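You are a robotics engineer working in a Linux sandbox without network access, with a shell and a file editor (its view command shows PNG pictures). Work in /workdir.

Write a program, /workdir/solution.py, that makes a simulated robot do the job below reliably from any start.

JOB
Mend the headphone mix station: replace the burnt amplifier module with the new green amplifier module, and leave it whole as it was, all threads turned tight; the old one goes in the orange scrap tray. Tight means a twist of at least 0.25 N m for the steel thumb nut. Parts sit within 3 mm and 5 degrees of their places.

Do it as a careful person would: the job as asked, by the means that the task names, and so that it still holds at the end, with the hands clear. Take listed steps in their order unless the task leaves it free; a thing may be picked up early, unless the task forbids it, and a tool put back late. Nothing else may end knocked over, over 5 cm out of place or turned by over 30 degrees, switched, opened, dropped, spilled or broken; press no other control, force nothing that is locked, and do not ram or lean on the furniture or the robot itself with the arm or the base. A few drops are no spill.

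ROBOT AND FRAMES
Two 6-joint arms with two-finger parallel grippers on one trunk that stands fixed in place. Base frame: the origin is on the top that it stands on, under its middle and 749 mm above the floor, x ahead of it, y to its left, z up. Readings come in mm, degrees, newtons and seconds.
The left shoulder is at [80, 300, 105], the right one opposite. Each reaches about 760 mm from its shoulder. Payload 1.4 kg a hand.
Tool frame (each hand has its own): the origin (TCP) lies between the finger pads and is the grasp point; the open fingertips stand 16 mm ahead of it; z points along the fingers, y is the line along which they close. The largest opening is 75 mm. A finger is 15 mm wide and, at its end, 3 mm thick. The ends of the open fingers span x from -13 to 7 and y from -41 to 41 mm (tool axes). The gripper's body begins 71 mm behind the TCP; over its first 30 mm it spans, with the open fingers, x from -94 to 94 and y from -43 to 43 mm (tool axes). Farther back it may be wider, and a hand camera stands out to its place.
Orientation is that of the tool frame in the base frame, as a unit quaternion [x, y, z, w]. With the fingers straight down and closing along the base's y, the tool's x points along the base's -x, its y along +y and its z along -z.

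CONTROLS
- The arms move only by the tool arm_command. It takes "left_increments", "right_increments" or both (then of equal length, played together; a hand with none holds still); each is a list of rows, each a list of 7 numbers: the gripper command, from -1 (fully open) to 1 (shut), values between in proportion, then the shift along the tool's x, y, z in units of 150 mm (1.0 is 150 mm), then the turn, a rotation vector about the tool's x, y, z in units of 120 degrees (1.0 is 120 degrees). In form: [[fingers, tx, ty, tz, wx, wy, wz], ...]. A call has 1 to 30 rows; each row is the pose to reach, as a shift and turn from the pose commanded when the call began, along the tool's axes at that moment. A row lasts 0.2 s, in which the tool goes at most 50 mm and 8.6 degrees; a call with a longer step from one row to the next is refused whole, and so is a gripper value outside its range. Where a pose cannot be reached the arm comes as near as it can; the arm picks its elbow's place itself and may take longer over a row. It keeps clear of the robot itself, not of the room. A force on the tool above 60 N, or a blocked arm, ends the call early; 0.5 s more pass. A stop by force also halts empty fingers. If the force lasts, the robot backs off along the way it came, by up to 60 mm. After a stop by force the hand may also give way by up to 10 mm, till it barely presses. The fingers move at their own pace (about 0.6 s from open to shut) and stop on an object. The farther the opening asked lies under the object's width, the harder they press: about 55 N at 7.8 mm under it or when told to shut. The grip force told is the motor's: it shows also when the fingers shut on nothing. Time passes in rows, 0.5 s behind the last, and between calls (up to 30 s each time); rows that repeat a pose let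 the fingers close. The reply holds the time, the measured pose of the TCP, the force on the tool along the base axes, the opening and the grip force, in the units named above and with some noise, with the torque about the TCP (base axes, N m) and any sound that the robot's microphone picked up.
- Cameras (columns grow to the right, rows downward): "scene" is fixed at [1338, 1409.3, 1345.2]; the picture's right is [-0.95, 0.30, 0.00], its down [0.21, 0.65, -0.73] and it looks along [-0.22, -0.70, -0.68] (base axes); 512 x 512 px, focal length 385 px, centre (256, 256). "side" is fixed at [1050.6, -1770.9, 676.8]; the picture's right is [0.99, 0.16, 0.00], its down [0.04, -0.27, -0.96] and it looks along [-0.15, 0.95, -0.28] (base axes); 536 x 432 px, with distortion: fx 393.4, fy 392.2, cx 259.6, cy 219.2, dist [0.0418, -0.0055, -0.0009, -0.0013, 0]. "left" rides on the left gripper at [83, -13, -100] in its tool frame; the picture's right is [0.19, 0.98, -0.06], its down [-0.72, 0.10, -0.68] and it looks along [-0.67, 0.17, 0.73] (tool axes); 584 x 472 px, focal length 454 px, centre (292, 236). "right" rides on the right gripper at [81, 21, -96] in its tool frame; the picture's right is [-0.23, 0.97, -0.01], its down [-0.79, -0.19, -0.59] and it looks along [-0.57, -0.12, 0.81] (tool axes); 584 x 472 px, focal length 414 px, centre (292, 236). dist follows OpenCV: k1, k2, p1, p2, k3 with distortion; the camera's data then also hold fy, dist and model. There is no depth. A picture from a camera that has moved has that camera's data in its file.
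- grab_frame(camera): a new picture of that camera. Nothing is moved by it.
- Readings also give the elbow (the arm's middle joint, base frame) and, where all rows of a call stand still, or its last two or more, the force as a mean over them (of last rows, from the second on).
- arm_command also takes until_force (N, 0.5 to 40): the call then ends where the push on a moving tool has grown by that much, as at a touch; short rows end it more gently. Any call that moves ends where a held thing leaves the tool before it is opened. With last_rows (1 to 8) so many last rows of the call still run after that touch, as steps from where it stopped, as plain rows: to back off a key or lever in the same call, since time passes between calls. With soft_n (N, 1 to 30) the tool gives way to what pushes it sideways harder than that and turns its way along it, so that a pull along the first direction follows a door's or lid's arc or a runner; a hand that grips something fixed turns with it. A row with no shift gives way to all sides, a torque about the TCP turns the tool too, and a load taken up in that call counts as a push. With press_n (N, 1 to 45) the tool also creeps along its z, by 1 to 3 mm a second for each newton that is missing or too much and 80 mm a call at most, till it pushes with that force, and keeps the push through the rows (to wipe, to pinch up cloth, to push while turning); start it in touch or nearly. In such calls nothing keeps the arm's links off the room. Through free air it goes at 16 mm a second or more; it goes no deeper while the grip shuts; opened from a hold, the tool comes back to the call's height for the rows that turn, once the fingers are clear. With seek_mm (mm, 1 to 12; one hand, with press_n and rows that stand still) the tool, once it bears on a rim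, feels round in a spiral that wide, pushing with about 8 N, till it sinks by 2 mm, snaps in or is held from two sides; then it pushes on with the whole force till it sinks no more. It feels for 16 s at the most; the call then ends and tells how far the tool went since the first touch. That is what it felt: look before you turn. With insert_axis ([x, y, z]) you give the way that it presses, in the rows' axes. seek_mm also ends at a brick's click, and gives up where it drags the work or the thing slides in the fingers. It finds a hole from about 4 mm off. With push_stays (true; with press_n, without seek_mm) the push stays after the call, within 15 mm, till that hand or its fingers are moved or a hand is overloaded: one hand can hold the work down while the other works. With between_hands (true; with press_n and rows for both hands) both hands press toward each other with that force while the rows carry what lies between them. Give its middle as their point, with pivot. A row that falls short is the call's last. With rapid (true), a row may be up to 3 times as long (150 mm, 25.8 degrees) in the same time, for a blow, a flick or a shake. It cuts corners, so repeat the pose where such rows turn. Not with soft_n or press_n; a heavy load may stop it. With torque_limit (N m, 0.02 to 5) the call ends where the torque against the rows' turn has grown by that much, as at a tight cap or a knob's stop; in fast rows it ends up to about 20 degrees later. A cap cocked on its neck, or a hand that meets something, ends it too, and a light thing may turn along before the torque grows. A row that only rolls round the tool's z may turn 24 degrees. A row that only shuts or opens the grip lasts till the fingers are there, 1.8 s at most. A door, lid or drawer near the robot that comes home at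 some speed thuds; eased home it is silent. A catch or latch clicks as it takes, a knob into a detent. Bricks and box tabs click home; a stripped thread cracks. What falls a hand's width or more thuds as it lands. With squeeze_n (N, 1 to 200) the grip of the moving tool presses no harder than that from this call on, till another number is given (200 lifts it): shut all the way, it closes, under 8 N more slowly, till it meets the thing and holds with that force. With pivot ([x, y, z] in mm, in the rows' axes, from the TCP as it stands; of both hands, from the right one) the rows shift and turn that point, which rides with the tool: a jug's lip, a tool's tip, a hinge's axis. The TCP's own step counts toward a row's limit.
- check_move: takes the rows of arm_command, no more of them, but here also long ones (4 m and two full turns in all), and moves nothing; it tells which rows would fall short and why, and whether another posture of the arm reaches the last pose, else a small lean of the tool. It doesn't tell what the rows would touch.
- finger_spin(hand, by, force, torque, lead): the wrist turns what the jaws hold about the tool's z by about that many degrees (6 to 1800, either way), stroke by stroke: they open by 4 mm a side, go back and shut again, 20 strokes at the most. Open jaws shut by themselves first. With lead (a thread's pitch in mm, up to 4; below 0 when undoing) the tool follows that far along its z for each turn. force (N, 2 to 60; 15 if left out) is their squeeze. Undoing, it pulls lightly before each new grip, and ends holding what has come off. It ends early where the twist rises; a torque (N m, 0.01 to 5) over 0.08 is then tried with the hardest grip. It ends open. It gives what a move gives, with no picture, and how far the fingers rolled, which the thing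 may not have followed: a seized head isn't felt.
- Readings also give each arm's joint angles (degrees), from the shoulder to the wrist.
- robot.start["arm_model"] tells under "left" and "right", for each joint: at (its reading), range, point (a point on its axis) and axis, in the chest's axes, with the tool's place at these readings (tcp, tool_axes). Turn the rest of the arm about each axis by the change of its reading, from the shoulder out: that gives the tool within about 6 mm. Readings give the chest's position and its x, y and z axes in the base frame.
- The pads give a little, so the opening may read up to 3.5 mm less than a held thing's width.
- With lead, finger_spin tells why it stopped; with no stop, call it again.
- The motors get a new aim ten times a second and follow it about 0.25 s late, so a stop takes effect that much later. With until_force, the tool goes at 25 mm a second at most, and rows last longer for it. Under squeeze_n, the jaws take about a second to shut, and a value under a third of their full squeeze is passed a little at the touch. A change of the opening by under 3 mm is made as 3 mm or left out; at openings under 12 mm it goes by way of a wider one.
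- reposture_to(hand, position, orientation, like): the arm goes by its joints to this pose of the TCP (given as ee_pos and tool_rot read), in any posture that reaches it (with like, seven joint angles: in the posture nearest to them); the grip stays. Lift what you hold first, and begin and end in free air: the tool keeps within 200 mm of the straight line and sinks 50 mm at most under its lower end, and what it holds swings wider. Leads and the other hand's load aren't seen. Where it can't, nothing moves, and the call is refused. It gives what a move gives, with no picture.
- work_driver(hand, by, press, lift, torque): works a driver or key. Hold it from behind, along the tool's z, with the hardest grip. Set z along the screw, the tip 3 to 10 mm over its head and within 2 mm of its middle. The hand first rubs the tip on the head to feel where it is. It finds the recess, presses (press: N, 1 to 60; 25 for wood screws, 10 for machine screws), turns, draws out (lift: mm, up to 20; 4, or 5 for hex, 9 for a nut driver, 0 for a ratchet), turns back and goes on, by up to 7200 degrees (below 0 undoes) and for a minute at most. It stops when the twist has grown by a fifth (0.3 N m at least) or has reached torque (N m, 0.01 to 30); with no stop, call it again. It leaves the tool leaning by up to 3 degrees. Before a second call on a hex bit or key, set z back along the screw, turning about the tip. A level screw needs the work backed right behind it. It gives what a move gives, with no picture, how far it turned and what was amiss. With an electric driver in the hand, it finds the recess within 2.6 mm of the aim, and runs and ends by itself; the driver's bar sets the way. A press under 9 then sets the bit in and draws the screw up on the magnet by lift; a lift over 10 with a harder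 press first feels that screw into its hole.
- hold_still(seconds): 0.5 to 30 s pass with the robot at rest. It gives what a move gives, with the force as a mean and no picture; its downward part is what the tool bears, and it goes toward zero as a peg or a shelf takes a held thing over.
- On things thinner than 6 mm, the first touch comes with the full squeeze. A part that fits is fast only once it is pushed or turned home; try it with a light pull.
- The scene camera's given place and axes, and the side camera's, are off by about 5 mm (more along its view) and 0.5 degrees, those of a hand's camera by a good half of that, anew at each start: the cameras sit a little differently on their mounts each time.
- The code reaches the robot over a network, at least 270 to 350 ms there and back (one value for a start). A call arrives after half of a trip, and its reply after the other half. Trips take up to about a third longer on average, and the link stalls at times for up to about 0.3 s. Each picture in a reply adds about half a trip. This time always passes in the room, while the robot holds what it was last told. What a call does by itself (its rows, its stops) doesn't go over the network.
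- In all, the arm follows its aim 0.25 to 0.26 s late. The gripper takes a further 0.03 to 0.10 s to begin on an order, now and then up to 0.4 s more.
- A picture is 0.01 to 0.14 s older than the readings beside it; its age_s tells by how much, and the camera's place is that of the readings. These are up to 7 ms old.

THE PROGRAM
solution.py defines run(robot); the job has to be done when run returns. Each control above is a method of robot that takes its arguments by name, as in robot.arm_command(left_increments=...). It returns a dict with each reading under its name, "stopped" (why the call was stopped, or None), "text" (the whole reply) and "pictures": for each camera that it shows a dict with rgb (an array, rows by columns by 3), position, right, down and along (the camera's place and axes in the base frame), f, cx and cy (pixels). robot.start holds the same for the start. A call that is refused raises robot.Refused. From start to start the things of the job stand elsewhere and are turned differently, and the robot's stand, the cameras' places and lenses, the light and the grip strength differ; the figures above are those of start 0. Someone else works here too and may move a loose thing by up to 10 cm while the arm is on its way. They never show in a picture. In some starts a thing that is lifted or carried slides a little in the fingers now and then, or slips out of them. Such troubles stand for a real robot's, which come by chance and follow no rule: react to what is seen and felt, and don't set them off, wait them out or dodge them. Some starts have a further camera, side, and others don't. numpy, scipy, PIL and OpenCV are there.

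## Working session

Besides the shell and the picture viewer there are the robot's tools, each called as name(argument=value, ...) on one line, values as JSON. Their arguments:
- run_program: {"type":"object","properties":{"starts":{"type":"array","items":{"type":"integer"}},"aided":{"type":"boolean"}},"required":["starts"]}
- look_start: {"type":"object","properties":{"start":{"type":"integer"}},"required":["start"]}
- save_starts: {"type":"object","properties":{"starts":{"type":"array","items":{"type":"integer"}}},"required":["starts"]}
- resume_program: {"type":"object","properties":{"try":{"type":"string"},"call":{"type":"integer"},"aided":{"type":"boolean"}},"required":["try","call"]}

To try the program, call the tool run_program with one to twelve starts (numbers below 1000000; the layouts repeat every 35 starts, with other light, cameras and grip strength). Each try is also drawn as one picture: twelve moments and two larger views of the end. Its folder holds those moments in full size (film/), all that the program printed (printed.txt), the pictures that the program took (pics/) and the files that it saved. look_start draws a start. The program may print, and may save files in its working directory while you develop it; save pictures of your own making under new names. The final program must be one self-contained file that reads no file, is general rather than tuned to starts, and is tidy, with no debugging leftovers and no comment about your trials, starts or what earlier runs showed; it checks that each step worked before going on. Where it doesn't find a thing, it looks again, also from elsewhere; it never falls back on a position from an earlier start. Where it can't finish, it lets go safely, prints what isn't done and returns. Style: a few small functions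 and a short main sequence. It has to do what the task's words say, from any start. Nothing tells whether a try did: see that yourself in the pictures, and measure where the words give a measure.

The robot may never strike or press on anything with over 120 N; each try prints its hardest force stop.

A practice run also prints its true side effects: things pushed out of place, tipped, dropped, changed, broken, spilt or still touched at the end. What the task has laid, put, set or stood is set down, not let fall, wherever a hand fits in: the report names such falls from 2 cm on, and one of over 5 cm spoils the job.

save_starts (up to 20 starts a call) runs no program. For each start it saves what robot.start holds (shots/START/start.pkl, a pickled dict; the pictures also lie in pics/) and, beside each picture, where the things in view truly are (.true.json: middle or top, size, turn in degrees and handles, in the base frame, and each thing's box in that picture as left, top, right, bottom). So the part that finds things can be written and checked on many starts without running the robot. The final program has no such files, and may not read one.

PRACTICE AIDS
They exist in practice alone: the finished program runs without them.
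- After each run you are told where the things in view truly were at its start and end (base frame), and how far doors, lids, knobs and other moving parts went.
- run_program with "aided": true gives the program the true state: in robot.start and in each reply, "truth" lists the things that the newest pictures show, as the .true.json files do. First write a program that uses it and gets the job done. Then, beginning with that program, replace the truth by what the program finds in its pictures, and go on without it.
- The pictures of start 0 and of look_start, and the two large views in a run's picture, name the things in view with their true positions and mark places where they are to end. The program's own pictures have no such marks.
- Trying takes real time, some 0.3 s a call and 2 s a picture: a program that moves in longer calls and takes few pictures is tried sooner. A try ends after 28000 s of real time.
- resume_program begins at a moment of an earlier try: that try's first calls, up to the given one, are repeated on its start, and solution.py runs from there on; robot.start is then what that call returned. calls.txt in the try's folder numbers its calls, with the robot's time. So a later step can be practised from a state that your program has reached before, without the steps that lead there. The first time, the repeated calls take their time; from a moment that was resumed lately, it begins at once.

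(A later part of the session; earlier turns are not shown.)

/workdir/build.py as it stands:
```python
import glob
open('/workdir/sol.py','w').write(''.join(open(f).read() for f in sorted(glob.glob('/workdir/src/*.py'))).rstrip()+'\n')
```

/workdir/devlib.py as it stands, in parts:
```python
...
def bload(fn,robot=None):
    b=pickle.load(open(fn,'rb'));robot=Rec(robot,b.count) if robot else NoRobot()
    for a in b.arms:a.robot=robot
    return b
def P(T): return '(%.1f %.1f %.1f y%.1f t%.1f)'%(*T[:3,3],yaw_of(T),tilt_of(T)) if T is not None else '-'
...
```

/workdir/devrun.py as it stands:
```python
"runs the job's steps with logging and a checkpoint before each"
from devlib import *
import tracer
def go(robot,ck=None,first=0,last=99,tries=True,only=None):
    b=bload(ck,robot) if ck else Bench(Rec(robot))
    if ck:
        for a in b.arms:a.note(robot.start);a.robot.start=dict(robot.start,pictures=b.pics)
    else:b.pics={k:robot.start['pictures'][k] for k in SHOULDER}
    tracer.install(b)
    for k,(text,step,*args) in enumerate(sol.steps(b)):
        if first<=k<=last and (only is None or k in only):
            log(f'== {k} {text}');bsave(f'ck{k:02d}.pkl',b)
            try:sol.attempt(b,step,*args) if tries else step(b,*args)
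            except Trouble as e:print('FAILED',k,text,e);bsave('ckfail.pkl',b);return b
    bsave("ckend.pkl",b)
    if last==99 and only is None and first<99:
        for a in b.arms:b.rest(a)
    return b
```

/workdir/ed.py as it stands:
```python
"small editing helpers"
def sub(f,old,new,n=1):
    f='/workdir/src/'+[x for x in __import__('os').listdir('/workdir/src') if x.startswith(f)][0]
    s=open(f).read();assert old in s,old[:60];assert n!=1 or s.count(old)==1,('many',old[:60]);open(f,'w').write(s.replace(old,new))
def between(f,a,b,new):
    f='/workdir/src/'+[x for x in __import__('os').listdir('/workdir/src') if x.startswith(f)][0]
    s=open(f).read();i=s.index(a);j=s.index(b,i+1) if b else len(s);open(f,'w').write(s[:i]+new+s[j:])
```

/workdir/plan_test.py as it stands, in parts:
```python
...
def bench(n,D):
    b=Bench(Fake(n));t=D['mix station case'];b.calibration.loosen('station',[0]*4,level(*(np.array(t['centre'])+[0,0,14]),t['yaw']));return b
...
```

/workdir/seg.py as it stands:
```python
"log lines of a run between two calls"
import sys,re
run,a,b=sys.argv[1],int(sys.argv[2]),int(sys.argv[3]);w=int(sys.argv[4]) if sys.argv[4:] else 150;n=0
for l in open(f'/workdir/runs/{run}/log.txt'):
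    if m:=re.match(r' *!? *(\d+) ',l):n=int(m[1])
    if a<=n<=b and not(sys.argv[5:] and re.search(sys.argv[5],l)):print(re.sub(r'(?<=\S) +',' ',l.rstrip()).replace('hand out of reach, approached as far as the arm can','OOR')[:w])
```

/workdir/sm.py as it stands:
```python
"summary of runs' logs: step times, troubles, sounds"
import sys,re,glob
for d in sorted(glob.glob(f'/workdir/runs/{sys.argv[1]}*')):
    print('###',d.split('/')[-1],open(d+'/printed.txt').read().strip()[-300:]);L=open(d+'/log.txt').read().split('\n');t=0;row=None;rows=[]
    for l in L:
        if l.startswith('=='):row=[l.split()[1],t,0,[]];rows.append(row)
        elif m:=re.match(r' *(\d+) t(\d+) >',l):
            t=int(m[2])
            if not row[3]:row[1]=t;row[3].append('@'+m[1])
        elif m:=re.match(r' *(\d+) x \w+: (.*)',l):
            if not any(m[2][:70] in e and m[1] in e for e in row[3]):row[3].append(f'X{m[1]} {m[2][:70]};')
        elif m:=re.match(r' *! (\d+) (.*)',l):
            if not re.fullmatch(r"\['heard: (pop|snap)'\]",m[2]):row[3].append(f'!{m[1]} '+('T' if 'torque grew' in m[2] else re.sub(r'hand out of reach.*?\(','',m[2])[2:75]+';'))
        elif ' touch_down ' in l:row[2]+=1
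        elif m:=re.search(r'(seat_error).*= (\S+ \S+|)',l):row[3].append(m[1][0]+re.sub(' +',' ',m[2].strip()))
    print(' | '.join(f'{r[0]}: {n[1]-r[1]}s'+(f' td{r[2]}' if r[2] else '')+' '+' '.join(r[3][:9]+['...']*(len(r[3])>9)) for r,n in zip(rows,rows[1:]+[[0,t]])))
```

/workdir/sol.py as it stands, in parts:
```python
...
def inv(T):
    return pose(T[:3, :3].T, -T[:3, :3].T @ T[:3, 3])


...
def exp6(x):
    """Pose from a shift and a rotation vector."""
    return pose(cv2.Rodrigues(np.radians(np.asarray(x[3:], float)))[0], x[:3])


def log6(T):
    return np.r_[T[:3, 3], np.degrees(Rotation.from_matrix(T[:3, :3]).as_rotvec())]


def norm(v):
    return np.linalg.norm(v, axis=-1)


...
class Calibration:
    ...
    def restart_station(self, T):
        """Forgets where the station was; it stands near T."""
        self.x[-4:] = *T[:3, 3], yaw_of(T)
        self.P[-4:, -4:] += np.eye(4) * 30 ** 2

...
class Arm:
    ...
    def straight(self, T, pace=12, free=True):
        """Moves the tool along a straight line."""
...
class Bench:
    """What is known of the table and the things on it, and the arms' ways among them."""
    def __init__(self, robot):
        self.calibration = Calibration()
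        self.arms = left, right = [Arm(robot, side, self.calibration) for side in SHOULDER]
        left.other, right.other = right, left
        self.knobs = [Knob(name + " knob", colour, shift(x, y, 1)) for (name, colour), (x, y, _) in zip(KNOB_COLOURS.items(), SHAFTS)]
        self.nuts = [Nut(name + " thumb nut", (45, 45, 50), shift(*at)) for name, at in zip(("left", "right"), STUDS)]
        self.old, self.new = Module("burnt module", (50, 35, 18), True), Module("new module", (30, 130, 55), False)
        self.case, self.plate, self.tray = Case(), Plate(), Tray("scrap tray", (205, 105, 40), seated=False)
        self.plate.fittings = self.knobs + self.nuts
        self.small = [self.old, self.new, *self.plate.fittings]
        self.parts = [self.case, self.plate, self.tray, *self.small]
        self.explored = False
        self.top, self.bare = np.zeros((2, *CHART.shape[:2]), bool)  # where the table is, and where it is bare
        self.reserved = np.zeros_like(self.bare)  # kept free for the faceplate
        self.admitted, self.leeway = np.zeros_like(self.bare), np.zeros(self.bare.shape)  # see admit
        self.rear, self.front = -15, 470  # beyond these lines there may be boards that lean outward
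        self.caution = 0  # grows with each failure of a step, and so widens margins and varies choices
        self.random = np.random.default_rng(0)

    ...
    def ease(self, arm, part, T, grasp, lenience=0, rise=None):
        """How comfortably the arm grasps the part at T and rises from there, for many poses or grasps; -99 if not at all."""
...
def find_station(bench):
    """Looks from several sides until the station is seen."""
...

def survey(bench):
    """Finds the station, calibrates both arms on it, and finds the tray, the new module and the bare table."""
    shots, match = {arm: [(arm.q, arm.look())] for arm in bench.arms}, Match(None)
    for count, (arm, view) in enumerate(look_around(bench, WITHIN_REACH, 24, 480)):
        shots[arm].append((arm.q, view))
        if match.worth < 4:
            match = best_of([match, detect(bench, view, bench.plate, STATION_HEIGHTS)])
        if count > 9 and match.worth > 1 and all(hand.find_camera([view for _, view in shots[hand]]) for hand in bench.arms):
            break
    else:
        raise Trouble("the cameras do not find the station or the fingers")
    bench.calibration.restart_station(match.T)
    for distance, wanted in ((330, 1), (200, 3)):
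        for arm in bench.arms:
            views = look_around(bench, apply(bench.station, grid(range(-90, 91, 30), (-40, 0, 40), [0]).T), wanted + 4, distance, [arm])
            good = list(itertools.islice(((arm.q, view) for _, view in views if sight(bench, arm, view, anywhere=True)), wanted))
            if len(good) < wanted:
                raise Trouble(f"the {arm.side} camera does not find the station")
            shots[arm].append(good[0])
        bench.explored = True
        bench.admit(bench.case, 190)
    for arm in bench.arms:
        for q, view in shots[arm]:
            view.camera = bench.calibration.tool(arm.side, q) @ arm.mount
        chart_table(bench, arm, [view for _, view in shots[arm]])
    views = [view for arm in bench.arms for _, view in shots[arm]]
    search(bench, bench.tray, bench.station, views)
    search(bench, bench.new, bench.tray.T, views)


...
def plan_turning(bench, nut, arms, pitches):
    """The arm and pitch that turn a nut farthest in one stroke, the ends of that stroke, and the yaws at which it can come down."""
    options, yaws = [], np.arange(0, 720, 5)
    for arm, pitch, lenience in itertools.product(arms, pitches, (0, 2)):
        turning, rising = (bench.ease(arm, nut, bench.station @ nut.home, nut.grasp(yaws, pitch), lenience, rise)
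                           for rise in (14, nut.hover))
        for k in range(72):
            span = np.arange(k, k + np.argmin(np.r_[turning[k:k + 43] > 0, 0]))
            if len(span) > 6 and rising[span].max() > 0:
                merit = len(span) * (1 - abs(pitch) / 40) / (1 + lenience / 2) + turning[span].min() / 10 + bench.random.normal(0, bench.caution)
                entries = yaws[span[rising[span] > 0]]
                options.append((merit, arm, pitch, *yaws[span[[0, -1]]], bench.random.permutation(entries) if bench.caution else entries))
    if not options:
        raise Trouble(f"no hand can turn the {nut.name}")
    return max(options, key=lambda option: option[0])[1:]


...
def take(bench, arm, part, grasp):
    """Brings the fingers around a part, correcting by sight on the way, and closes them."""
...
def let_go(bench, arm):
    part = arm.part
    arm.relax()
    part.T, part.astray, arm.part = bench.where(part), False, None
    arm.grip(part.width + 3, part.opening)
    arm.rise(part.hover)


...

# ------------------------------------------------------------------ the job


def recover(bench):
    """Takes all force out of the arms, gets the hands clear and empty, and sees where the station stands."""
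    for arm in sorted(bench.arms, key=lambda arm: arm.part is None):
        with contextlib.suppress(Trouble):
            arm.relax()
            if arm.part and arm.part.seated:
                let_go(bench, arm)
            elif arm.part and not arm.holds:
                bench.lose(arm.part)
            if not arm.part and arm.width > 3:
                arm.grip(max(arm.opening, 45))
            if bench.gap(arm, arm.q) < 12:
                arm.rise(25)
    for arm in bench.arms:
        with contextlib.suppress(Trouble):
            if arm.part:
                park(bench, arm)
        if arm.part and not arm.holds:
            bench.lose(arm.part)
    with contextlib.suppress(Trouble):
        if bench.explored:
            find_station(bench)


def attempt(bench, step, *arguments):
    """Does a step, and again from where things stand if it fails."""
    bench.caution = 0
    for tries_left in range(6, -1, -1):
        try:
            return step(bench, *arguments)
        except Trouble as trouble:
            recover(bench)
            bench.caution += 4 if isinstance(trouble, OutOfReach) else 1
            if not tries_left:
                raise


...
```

```bash
cd /workdir && cat src/a_geometry.py; sed -n 175,216p src/c_parts.py; awk 'length>140' sol.py | wc -l; awk 'length>130' sol.py | wc -l; awk 'length>120' sol.py | wc -l
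```

```text
"""Replaces the amplifier module of the headphone mix station.

The hand cameras match edge models of the parts; the same sightings calibrate
both arms.  Units are mm, degrees and newtons, and poses are 4 x 4 matrices.
"""
import contextlib
import functools
import itertools

import cv2
import numpy as np
from scipy.spatial.transform import Rotation

# ------------------------------------------------------------------ poses


def pose(rotation=np.eye(3), position=(0, 0, 0)):
    T = np.eye(4)
    T[:3, :3], T[:3, 3] = rotation, position
    return T


def shift(x=0.0, y=0.0, z=0.0):
    """Translation; takes arrays as well."""
    T = np.zeros(np.broadcast(x, y, z).shape + (4, 4)) + np.eye(4)
    T[..., 0, 3], T[..., 1, 3], T[..., 2, 3] = x, y, z
    return T


def turn(axis, degrees):
    """Rotation about x, y or z (0, 1, 2); takes an array of angles as well."""
    a = np.radians(degrees)
    i, j = (axis + 1) % 3, (axis + 2) % 3
    T = np.zeros(np.shape(a) + (4, 4)) + np.eye(4)
    T[..., i, i] = T[..., j, j] = np.cos(a)
    T[..., j, i], T[..., i, j] = np.sin(a), -np.sin(a)
    return T


def level(x, y, z, yaw):
    return shift(x, y, z) @ turn(2, yaw)


def yaw_of(T):
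    return np.degrees(np.arctan2(T[1, 0] - T[0, 1], T[0, 0] + T[1, 1]))


def pitch_of(T):
    return -np.degrees(np.arcsin(T[2, 0]))


def tilt_of(T):
    return np.degrees(np.arccos(np.clip(T[..., 2, 2], -1, 1)))


def wrap(degrees, period=360):
    return (degrees + period / 2) % period - period / 2


def inv(T):
    return pose(T[:3, :3].T, -T[:3, :3].T @ T[:3, 3])


def apply(T, points):
    return np.asarray(points, float) @ T[:3, :3].T + T[:3, 3]


def exp6(x):
    """Pose from a shift and a rotation vector."""
    return pose(cv2.Rodrigues(np.radians(np.asarray(x[3:], float)))[0], x[:3])


def log6(T):
    return np.r_[T[:3, 3], np.degrees(Rotation.from_matrix(T[:3, :3]).as_rotvec())]


def norm(v):
    return np.linalg.norm(v, axis=-1)


def grid(*axes):
    return np.array(list(itertools.product(*axes)), float).T


SAME, DOWN = np.eye(4), turn(1, 180)

# ------------------------------------------------------------------ the arms' geometry

SHOULDER = {"left": np.array([60., 300, 105]), "right": np.array([60., -300, 105])}
LINKS = [(0, 0, 0), (20, 0, 0), (0, 0, 264), (-60, 0, 245), (0, 0, 74), (0, 0, 0)]
AXES = [2, 1, 1, 1, 0, 2]
WRIST_TO_TOOL = shift(44, 0, 166.27)
LOWER = np.array([-148, -88, 2, -88, -88, -118.])
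UPPER = np.array([148, 118, 175, 88, 88, 118.])
STIFFNESS = np.array([80, 80, 80, 10, 10, 10.])  # N m per radian
TIP, PAD = 15.8, (0, 0, 11)  # the fingertips and the middle of a grip, ahead of the TCP


def frames(side, q, mounting=SAME):
    """The six link frames and the tool's frame, for one posture or many."""
    T, out = shift(*SHOULDER[side]) @ mounting, []
    for k, (link, axis) in enumerate(zip(LINKS, AXES)):
        T = T @ shift(*link) @ turn(axis, q[..., k])
        out.append(T)
    return out + [T @ WRIST_TO_TOOL]


def forward(side, q, mounting=SAME):
    return frames(side, q, mounting)[-1]


def inverse(side, T, mounting=SAME):
    """Joint angles for one tool pose or many; NaN where it is out of reach."""
    T = inv(shift(*SHOULDER[side]) @ mounting) @ T
    x, y, z = np.moveaxis((T @ inv(WRIST_TO_TOOL))[..., :3, 3], -1, 0)
    swing = np.degrees(np.arctan2(y, x))
    R = turn(2, -swing) @ T
    pitch = np.arctan2(R[..., 0, 2], R[..., 2, 2]) % (2 * np.pi)
    r, z = np.hypot(x, y) - 20 - 74 * np.sin(pitch), z - 74 * np.cos(pitch)
    upper, fore = 264, np.hypot(60, 245)
    with np.errstate(invalid="ignore"):
        bend = np.arccos((r * r + z * z - upper ** 2 - fore ** 2) / (2 * upper * fore))
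    lift = np.arctan2(r, z) - np.arctan2(fore * np.sin(bend), upper + fore * np.cos(bend))
    elbow = bend + np.arctan2(60, 245)
    return np.degrees(np.stack([np.radians(swing), lift, elbow, pitch - lift - elbow,
                                -np.arcsin(R[..., 1, 2].clip(-1, 1)), np.arctan2(R[..., 1, 0], R[..., 1, 1])], -1))


def jacobian(side, q, point=(0, 0, 0)):
    """Metres that a point of the tool moves per radian of each joint, for one posture or many."""
    *links, tool = frames(side, q)
    at = (tool @ np.r_[point, 1])[..., :3]
    return np.stack([np.cross(T[..., :3, axis], at - T[..., :3, 3]) for T, axis in zip(links, AXES)], -2) / 1000


    def edges(self, eye):
        edges, cylinders = [self.print], []
        for part in self.fittings:
            at = part.home[:3, 3]
            if part.seated and isinstance(part, Knob):
                edges += [flanks(eye, at, 10.5, 5, 18), facing(circle(at + (0, 0, 21.3), 10.3), eye, -1)]
                cylinders += [(*at[:2], 9, 0, 21), (*at[:2], 11.5, 0, 4)]
            elif part.seated:
                cylinders.append((*at[:2], 12.5, 6, 18))
        return unhidden(np.vstack(edges), eye, cylinders, self.solids[1:])


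class Case(Part):
    """The open case: rim, tracks, resistors, potentiometers and studs.  Its frame is the station's."""

    WALLS = [((-110, y, -43), (110, y + 3, -4)) for y in (-65, 62)] + [((x, -65, -43), (x + 3, 65, -4)) for x in (-110, 107)]
    PINS = [(at - 3, at + (3, 3, top)) for places, top in ((SHAFTS, 15.4), (STUDS, 7)) for at in places]
    solids = WALLS + PINS + [((-110, -65, -43), (110, 65, BOARD)), ((-16, 8, BOARD), (16, 40, -24))]
    solids += [(at - (8, 8, 30), at + (8, 8, -6)) for at in SHAFTS + STUDS]
    patch, slant = ((0, 0, -20), 60), 4

    def __init__(self):
        super().__init__("case", (30, 85, 40))
        track, resistor = (contrast(colour, self.colour) for colour in ((90, 170, 100), (170, 150, 110)))
        edges = [rectangle((0, 0, -3), 219, 129.3, step=6), rectangle((0, 0, -3), 213.8, 123.8, step=9)]
        for s in (-1, 1):
            edges += [stripe((s * 14, -1.05, BOARD), (s * 83, -1.05, BOARD), 1.47, track, 12),
                      stripe((s * 8, -3.46, BOARD), (s * 38, -3.46, BOARD), 1.47, track, 4)]
            edges += [rectangle((s * x, y, -27.8), 8.5, 2.6, resistor) for x in (45, 60) for y in (51.85, 44.9, -5.8)]
        for x, y, _ in SHAFTS:
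            edges += [stripe((x, -22, BOARD), (x, -8 if abs(x) == 42 else -2, BOARD), 1.47, track, 5), circle((x, y, -7.94), 8.7, n=16)]
        self.inside = np.vstack(edges)

    def edges(self, eye):
        edges = [self.inside] + [facing(circle(at + (0, 0, 6.9), 2.1, n=10), eye, -1) for at in STUDS]
        cylinders = [(*at[:2], 6, -30, -3) for at in STUDS]
        for at in SHAFTS:
            edges += [facing(circle(at + (0, 0, 15.4), 2.2, n=10), eye, -1), flanks(eye, at, 3.4, -6, 0, n=2)]
            cylinders += [(*at[:2], 8.8, -30, -8.8), (*at[:2], 3, -8, 13)]
        return unhidden(np.vstack(edges), eye, cylinders, self.WALLS + [((-17, 7, -30), (17, 41, -6))])


1
17
66
```

```bash
cd /workdir && python - <<'E'
from ed import *
sub('j','''# ------------------------------------------------------------------ the job

''','''# ------------------------------------------------------------------ the job

FAILURES = Trouble, ValueError  # the latter where a pose or a fit has no solution

''')
sub('j','contextlib.suppress(Trouble)','contextlib.suppress(*FAILURES)',0)
sub('j','except Trouble as trouble','except FAILURES as trouble',0)
sub('h','''                merit = len(span) * (1 - abs(pitch) / 40) / (1 + lenience / 2) + turning[span].min() / 10 + bench.random.normal(0, bench.caution)
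''','''                merit = len(span) * (1 - abs(pitch) / 40) / (1 + lenience / 2) + turning[span].min() / 10
                merit += bench.random.normal(0, bench.caution)
''')
E
python build.py && python -c "import sol" && cat > solution.py <<'E'
import sys;sys.path.insert(0,'/workdir')
from devrun import *
def run(robot):
    b=go(robot,'/workdir/runs/056_start54/ck07.pkl',7,7)
    print(P(b.station))
E
```

```text
(no output)
```

resume_program(try="056_start54", call=429)

```text
start 54: the program ran to its end; ended at 984 s after 87 calls; force stops 0; side effects: none; picture: runs/061_start54/film.png
truly, at the start (base frame, mm): mix station case middle [203.0, -107.0, 27.0], turned 92.0 degrees; mix station faceplate middle [203.0, -107.0, 50.0], turned 92.0 degrees; green amplifier module middle [337.0, 286.0, 19.0], turned 16.0 degrees; steel thumb nut middle [172.0, -194.0, 49.0], turned 92.0 degrees; steel thumb nut middle [165.0, -22.0, 49.0], turned 92.0 degrees; red level knob middle [238.0, -189.0, 54.0], turned 92.0 degrees; yellow level knob middle [236.0, -147.0, 54.0], turned 92.0 degrees; green level knob middle [235.0, -105.0, 54.0], turned 92.0 degrees; blue level knob middle [233.0, -63.0, 54.0], turned 92.0 degrees; white level knob middle [231.0, -21.0, 54.0], turned 92.0 degrees; orange scrap tray top [210.0, 237.0, 11.0], turned 101.0 degrees; grey spares board middle [254.0, 232.0, 6.0], turned 93.0 degrees; orange scrap tray middle [210.0, 237.0, 18.0], turned 101.0 degrees; yellow kids t-shirt middle [50.0, 519.0, 30.0], its own corners (two of the hem, then the upper outer ends) [[129.0, 521.0, 0.0], [56.0, 515.0, -1.0], [4.0, 619.0, -1.0], [102.0, 440.0, -1.0]], the middle of its top edge [-33.0, 544.0, 3.0], 20%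 lying open
truly, at the end (base frame, mm): mix station case middle [147.0, -104.0, 27.0], turned 130.0 degrees; mix station faceplate middle [147.0, -104.0, 50.0], turned 130.0 degrees; green amplifier module middle [337.0, 286.0, 19.0], turned 16.0 degrees; steel thumb nut middle [339.0, -198.0, 6.0], turned 137.0 degrees; steel thumb nut middle [65.0, -61.0, 49.0], turned 168.0 degrees; red level knob middle [327.0, -104.0, 9.0], turned 108.0 degrees; yellow level knob middle [314.0, 26.0, 9.0], turned 61.0 degrees; green level knob middle [312.0, -43.0, 9.0], turned 74.0 degrees; blue level knob middle [253.0, 63.0, 9.0], turned 106.0 degrees; white level knob middle [147.0, 79.0, 9.0], turned 119.0 degrees; orange scrap tray top [210.0, 237.0, 11.0], turned 101.0 degrees; orange scrap tray middle [210.0, 237.0, 18.0], turned 101.0 degrees; grey spares board middle [254.0, 232.0, 6.0], turned 93.0 degrees; yellow kids t-shirt middle [50.0, 519.0, 30.0], its own corners (two of the hem, then the upper outer ends) [[129.0, 521.0, 0.0], [56.0, 515.0, -1.0], [4.0, 619.0, -1.0], [102.0, 440.0, -1.0]], the middle of its top edge [-33.0, 544.0, 3.0], 20% lying open
FAILED 7 take off the right thumb nut no hand can turn the right thumb nut
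(142.9 -103.2 42.9 y130.8 t0.0)
```

```bash
cd /workdir && cp sol.py solution.py && cut -c1-170 runs/061_start54/log.txt | grep -v anchor | head -90
```

```text
== 7 take off the right thumb nut
429 t0 > unscrew  right thumb nut
 429 t0 > loosen  right thumb nut
  429 plan_hold  right thumb nut = left (0.0 0.0 20.5 y-120.0 t180.0) (-75.0 -4.2 15.7 y154.2 t151.5) 64.32  cpu15
  429 t0 > take  left right thumb nut (0.0 0.0 20.5 y-120.0 t180.0)
   437 x take: the right thumb nut is not where it was
  437 x loosen: the right thumb nut is not where it was
 437 x unscrew: the right thumb nut is not where it was
437 t842 > recover 
 441 t848 > find_station 
  446 sight right 0.86/270 [ 6.24 56.42  0.08 -0.08 -0.03 38.64] moved [ 6.1  56.58 38.63]
446 t857 > unscrew  right thumb nut
 446 t857 > loosen  right thumb nut
  446 plan_hold  right thumb nut = left (-2.2 -0.6 21.5 y-165.0 t168.0) (-78.7 -46.4 15.1 y7.1 t131.8) 37.91  cpu15
  446 t857 > take  left right thumb nut (-2.2 -0.6 21.5 y-165.0 t168.0)
   452 sight left 0.81/162 [ 1.11  0.71  0.36  0.11 -0.21 -0.45] moved [-0.14 -0.23 -0.22]
   455 sight left 0.84/104 [ 0.06  0.13 -0.02 -0.04  0.1  -0.08] moved [ 0.08 -0.02 -0.02]
   457 check_hand left  = M0.95/37 (61.9 -60.4 42.3 y130.8 t0.4) [  -1.5    -0.37   22.02   16.89    1.79 -163.84] w24.6 
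  461 sight right 0.77/333 [ 0.18 -0.42 -0.45 -0.29  0.03 -0.13] moved [ 0.46  0.46 -0.11]
  466 push right 26 [ 21.53   1.92 124.72  62.1  -48.11 -83.4 ] 0 0 15.80 =  F[ 0.5  0.  25.5] w0.0 (-79.5 -50.3 11.4 y-28.3 t47.9) 
  467 stroke  left right thumb nut -165.00 -127.09 4 =  F[ 1.5 -2.7  2.3] w24.5 seat[-1.86 -1.09  0.01 -0.01  0.2  37.2 ] j6 -0.75 
  468 push right 0 [ 21.53   1.92 124.72  62.1  -48.11 -83.4 ] 0 0 15.80 =  F[ 0.3 -1.3  0.6] w0.0 (-75.1 -50.4 15.8 y-28.7 t49.3) 
  470 t916 > let_go  left
  474 x plan_turning: no hand can turn the right thumb nut
 474 x unscrew: no hand can turn the right thumb nut
474 t920 > recover 
 479 t927 > find_station 
  484 sight right 0.92/393 [-0.85 -0.73 -0.22 -0.39  0.22 -0.06] moved [-0.05  0.03  0.  ]
484 t936 > unscrew  right thumb nut
  484 x plan_turning: no hand can turn the right thumb nut
 484 x unscrew: no hand can turn the right thumb nut
484 t936 > recover 
 487 t941 > find_station 
  490 sight right 0.98/414 [-0.06 -0.67  0.2  -0.01 -0.19 -0.17] moved [-0.08 -0.01 -0.01]
490 t944 > unscrew  right thumb nut
  490 x plan_turning: no hand can turn the right thumb nut
 490 x unscrew: no hand can turn the right thumb nut
490 t944 > recover 
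 493 t949 > find_station 
  498 sight right 0.93/428 [-2.25 -0.26 -1.26  0.2   0.51 -0.57] moved [-0.03  0.37 -0.13]
498 t959 > unscrew  right thumb nut
  498 x plan_turning: no hand can turn the right thumb nut
 498 x unscrew: no hand can turn the right thumb nut
498 t959 > recover 
 501 t964 > find_station 
  504 sight right 0.97/330 [-0.46 -0.1  -0.87 -0.11  0.24  0.25] moved [-0.03 -0.1   0.03]
504 t968 > unscrew  right thumb nut
  504 x plan_turning: no hand can turn the right thumb nut
 504 x unscrew: no hand can turn the right thumb nut
504 t968 > recover 
 507 t972 > find_station 
  510 sight right 0.96/386 [ 0.27  0.8   0.94 -0.04  0.03  0.04] moved [-0.1   0.01  0.02]
510 t975 > unscrew  right thumb nut
  510 x plan_turning: no hand can turn the right thumb nut
 510 x unscrew: no hand can turn the right thumb nut
510 t975 > recover 
 513 t980 > find_station 
  516 sight right 1.00/398 [-1.12 -1.32 -0.84 -0.18  0.3  -0.13] moved [ 0.16 -0.31 -0.02]
```

```bash
cd /workdir && python - <<'E'
from ed import *
sub('f','''        self.explored = False
''','''        self.explored, self.workplace = False, None  # whether the station has been found, and where it stood then
''')
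sub('j','''def attempt(bench, step, *arguments):''','''def draw_back(bench):
    """If someone has shoved the station, drags it by its meter a little way towards where it stood."""
    plate, grasps, way = bench.plate, bench.plate.grasps(), log6(inv(bench.station) @ bench.workplace)
    far = max(norm(way[:2]) / 36, abs(way[5]) / 20)
    goal = bench.station @ exp6(way * (1, 1, 0, 0, 0, 1) / max(far, 1))
    eases = {arm: np.minimum(*(bench.ease(arm, plate, T, grasps, 2) for T in (bench.station, goal))) for arm in bench.arms}
    arm = max(eases, key=lambda arm: eases[arm].max())
    if far > .8 and plate.seated and not arm.part and eases[arm].max() > 0:
        take(bench, arm, plate, grasps[eases[arm].argmax()])
        bench.workplace = goal
        arm.straight(goal @ arm.grasp, 5, free=False)
        bench.calibration.restart_station(arm.tool @ inv(arm.grasp))
        let_go(bench, arm)
        find_station(bench)


def attempt(bench, step, *arguments):''')
sub('j','''        try:
            return step(bench, *arguments)
''','''        try:
            if tries_left < 5 and bench.workplace is not None:
                draw_back(bench)
            return step(bench, *arguments)
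''')
sub('j','''    survey(bench)
''','''    survey(bench)
    bench.workplace = bench.station
''')
E
python build.py && python -c "import sol" && cat > solution.py <<'E'
import sys;sys.path.insert(0,'/workdir')
from devrun import *
Bench.workplace=bload('/workdir/runs/056_start54/ck01.pkl').station
def run(robot):
    b=go(robot,'/workdir/runs/056_start54/ck07.pkl',7)
    print(P(b.station))
E
```

```text
(no output)
```

resume_program(try="056_start54", call=429)

```text
start 54: the program ran to its end; ended at 2511 s after 998 calls; force stops 0; side effects: none; picture: runs/062_start54/film.png
truly, at the start (base frame, mm): mix station case middle [203.0, -107.0, 27.0], turned 92.0 degrees; mix station faceplate middle [203.0, -107.0, 50.0], turned 92.0 degrees; green amplifier module middle [337.0, 286.0, 19.0], turned 16.0 degrees; steel thumb nut middle [172.0, -194.0, 49.0], turned 92.0 degrees; steel thumb nut middle [165.0, -22.0, 49.0], turned 92.0 degrees; red level knob middle [238.0, -189.0, 54.0], turned 92.0 degrees; yellow level knob middle [236.0, -147.0, 54.0], turned 92.0 degrees; green level knob middle [235.0, -105.0, 54.0], turned 92.0 degrees; blue level knob middle [233.0, -63.0, 54.0], turned 92.0 degrees; white level knob middle [231.0, -21.0, 54.0], turned 92.0 degrees; orange scrap tray top [210.0, 237.0, 11.0], turned 101.0 degrees; grey spares board middle [254.0, 232.0, 6.0], turned 93.0 degrees; orange scrap tray middle [210.0, 237.0, 18.0], turned 101.0 degrees; yellow kids t-shirt middle [50.0, 519.0, 30.0], its own corners (two of the hem, then the upper outer ends) [[129.0, 521.0, 0.0], [56.0, 515.0, -1.0], [4.0, 619.0, -1.0], [102.0, 440.0, -1.0]], the middle of its top edge [-33.0, 544.0, 3.0], 20% lying open
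truly, at the end (base frame, mm): mix station case middle [166.0, -98.0, 27.0], turned 115.0 degrees; mix station faceplate middle [166.0, -98.0, 50.0], turned 115.0 degrees; green amplifier module middle [144.0, -108.0, 23.0], turned 115.0 degrees; steel thumb nut middle [172.0, -191.0, 49.0], turned 134.0 degrees; steel thumb nut middle [99.0, -35.0, 49.0], turned 123.0 degrees; red level knob middle [231.0, -161.0, 54.0], turned 115.0 degrees; yellow level knob middle [213.0, -123.0, 54.0], turned 116.0 degrees; green level knob middle [195.0, -85.0, 54.0], turned 113.0 degrees; blue level knob middle [177.0, -47.0, 54.0], turned 114.0 degrees; white level knob middle [160.0, -9.0, 54.0], turned 116.0 degrees; burnt amplifier module middle [211.0, 237.0, 23.0], turned 71.0 degrees; orange scrap tray top [210.0, 237.0, 11.0], turned 101.0 degrees; orange scrap tray middle [210.0, 237.0, 18.0], turned 101.0 degrees; grey spares board middle [254.0, 232.0, 6.0], turned 93.0 degrees; yellow kids t-shirt middle [50.0, 519.0, 30.0], its own corners (two of the hem, then the upper outer ends) [[129.0, 521.0, 0.0], [56.0, 515.0, -1.0], [4.0, 619.0, -1.0], [102.0, 440.0, -1.0]], the middle of its top edge [-33.0, 544.0, 3.0], 20% lying open; pink polishing cloth middle [80.0, -604.0, 16.0], its own corners [[86.0, -716.0, -1.0], [73.0, -622.0, -1.0], [-7.0, -543.0, -1.0], [178.0, -593.0, -1.0]], 32% lying open
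(162.8 -98.6 42.2 y115.0 t0.0)
```

```bash
cd /workdir && cp sol.py solution.py && python sm.py 062 | tr '|' '\n' | cut -c1-400; python seg.py 062_start54 488 520 150 'anchor' | head -40
```

```text
### 062_start54 (162.8 -98.6 42.2 y115.0 t0.0)
7: 1412s @429 X437 the right thumb nut is not where it was; X473 no hand can turn the right thumb nut; 
 8: 40s @771 
 9: 78s @798 
 10: 39s td1 @845 s0.66 -0.20 
 11: 57s td1 @874 
 12: 250s td1 @914 !1023 T s0.50 -9.62 
 13: 395s td1 @1031 !1234 T s-0.27 1.19 
 14: 65s td1 @1242 s0.21 -0.01 
 15: 43s td1 @1294 s0.52 0.38 
 16: 44s td1 @1327 s-0.44 -1.43 
 17: 43s td1 @1361 s0.66 -0.84 
 18: 34s td1 @1394 s0.90 1.35
 489 sight right 0.97/294 [ 1.2 0.16 0.47 0.11 -0.44 0.1 ] moved [0.05 0.02 0. ]
 493 sight right 0.92/246 [ 0.9 -0.64 -0.13 -0.14 -0.19 -0.04] moved [ 0.15 0.04 -0.03]
 495 check_hand right = M0.92/240 (143.1 -103.8 43.1 y130.7 t0.1) [ -3.17 25.96 19.27 -0.03 -11.59 0.1 ] w29.7
497 t960 > let_go right
501 t965 > find_station
 504 sight right 0.94/300 [ 1.46 0.95 0.01 -0.07 -0.12 0.66] moved [1.07 1.17 0.67]
504 t968 > unscrew right thumb nut
 504 t968 > loosen right thumb nut
  504 plan_hold right thumb nut = right (-0.4 1.4 21.1 y-75.0 t172.6) (26.3 -59.1 11.1 y91.7 t114.3) 58.89 cpu16
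  504 t968 > take right right thumb nut (-0.4 1.4 21.1 y-75.0 t172.6)
   508 sight right 0.92/285 [ 1.54 1.01 -0.44 0.03 -0.54 -0.02] moved [-0.24 0.77 0. ]
   511 sight right 0.92/228 [-0.08 -0.91 0.06 -0.16 -0.07 -0.1 ] moved [-0.14 -0.23 -0.04]
   514 check_hand right = M0.85/40 (101.2 -38.1 43.4 y114.4 t0.6) [ -0.18 0.22 21.74 -5.5 -6.7 -75.01] w24.1
  518 sight left 0.75/227 [ 0.99 -0.14 -0.17 0.19 -0.01 -0.4 ] moved [-0.03 -0.55 -0.19]
```

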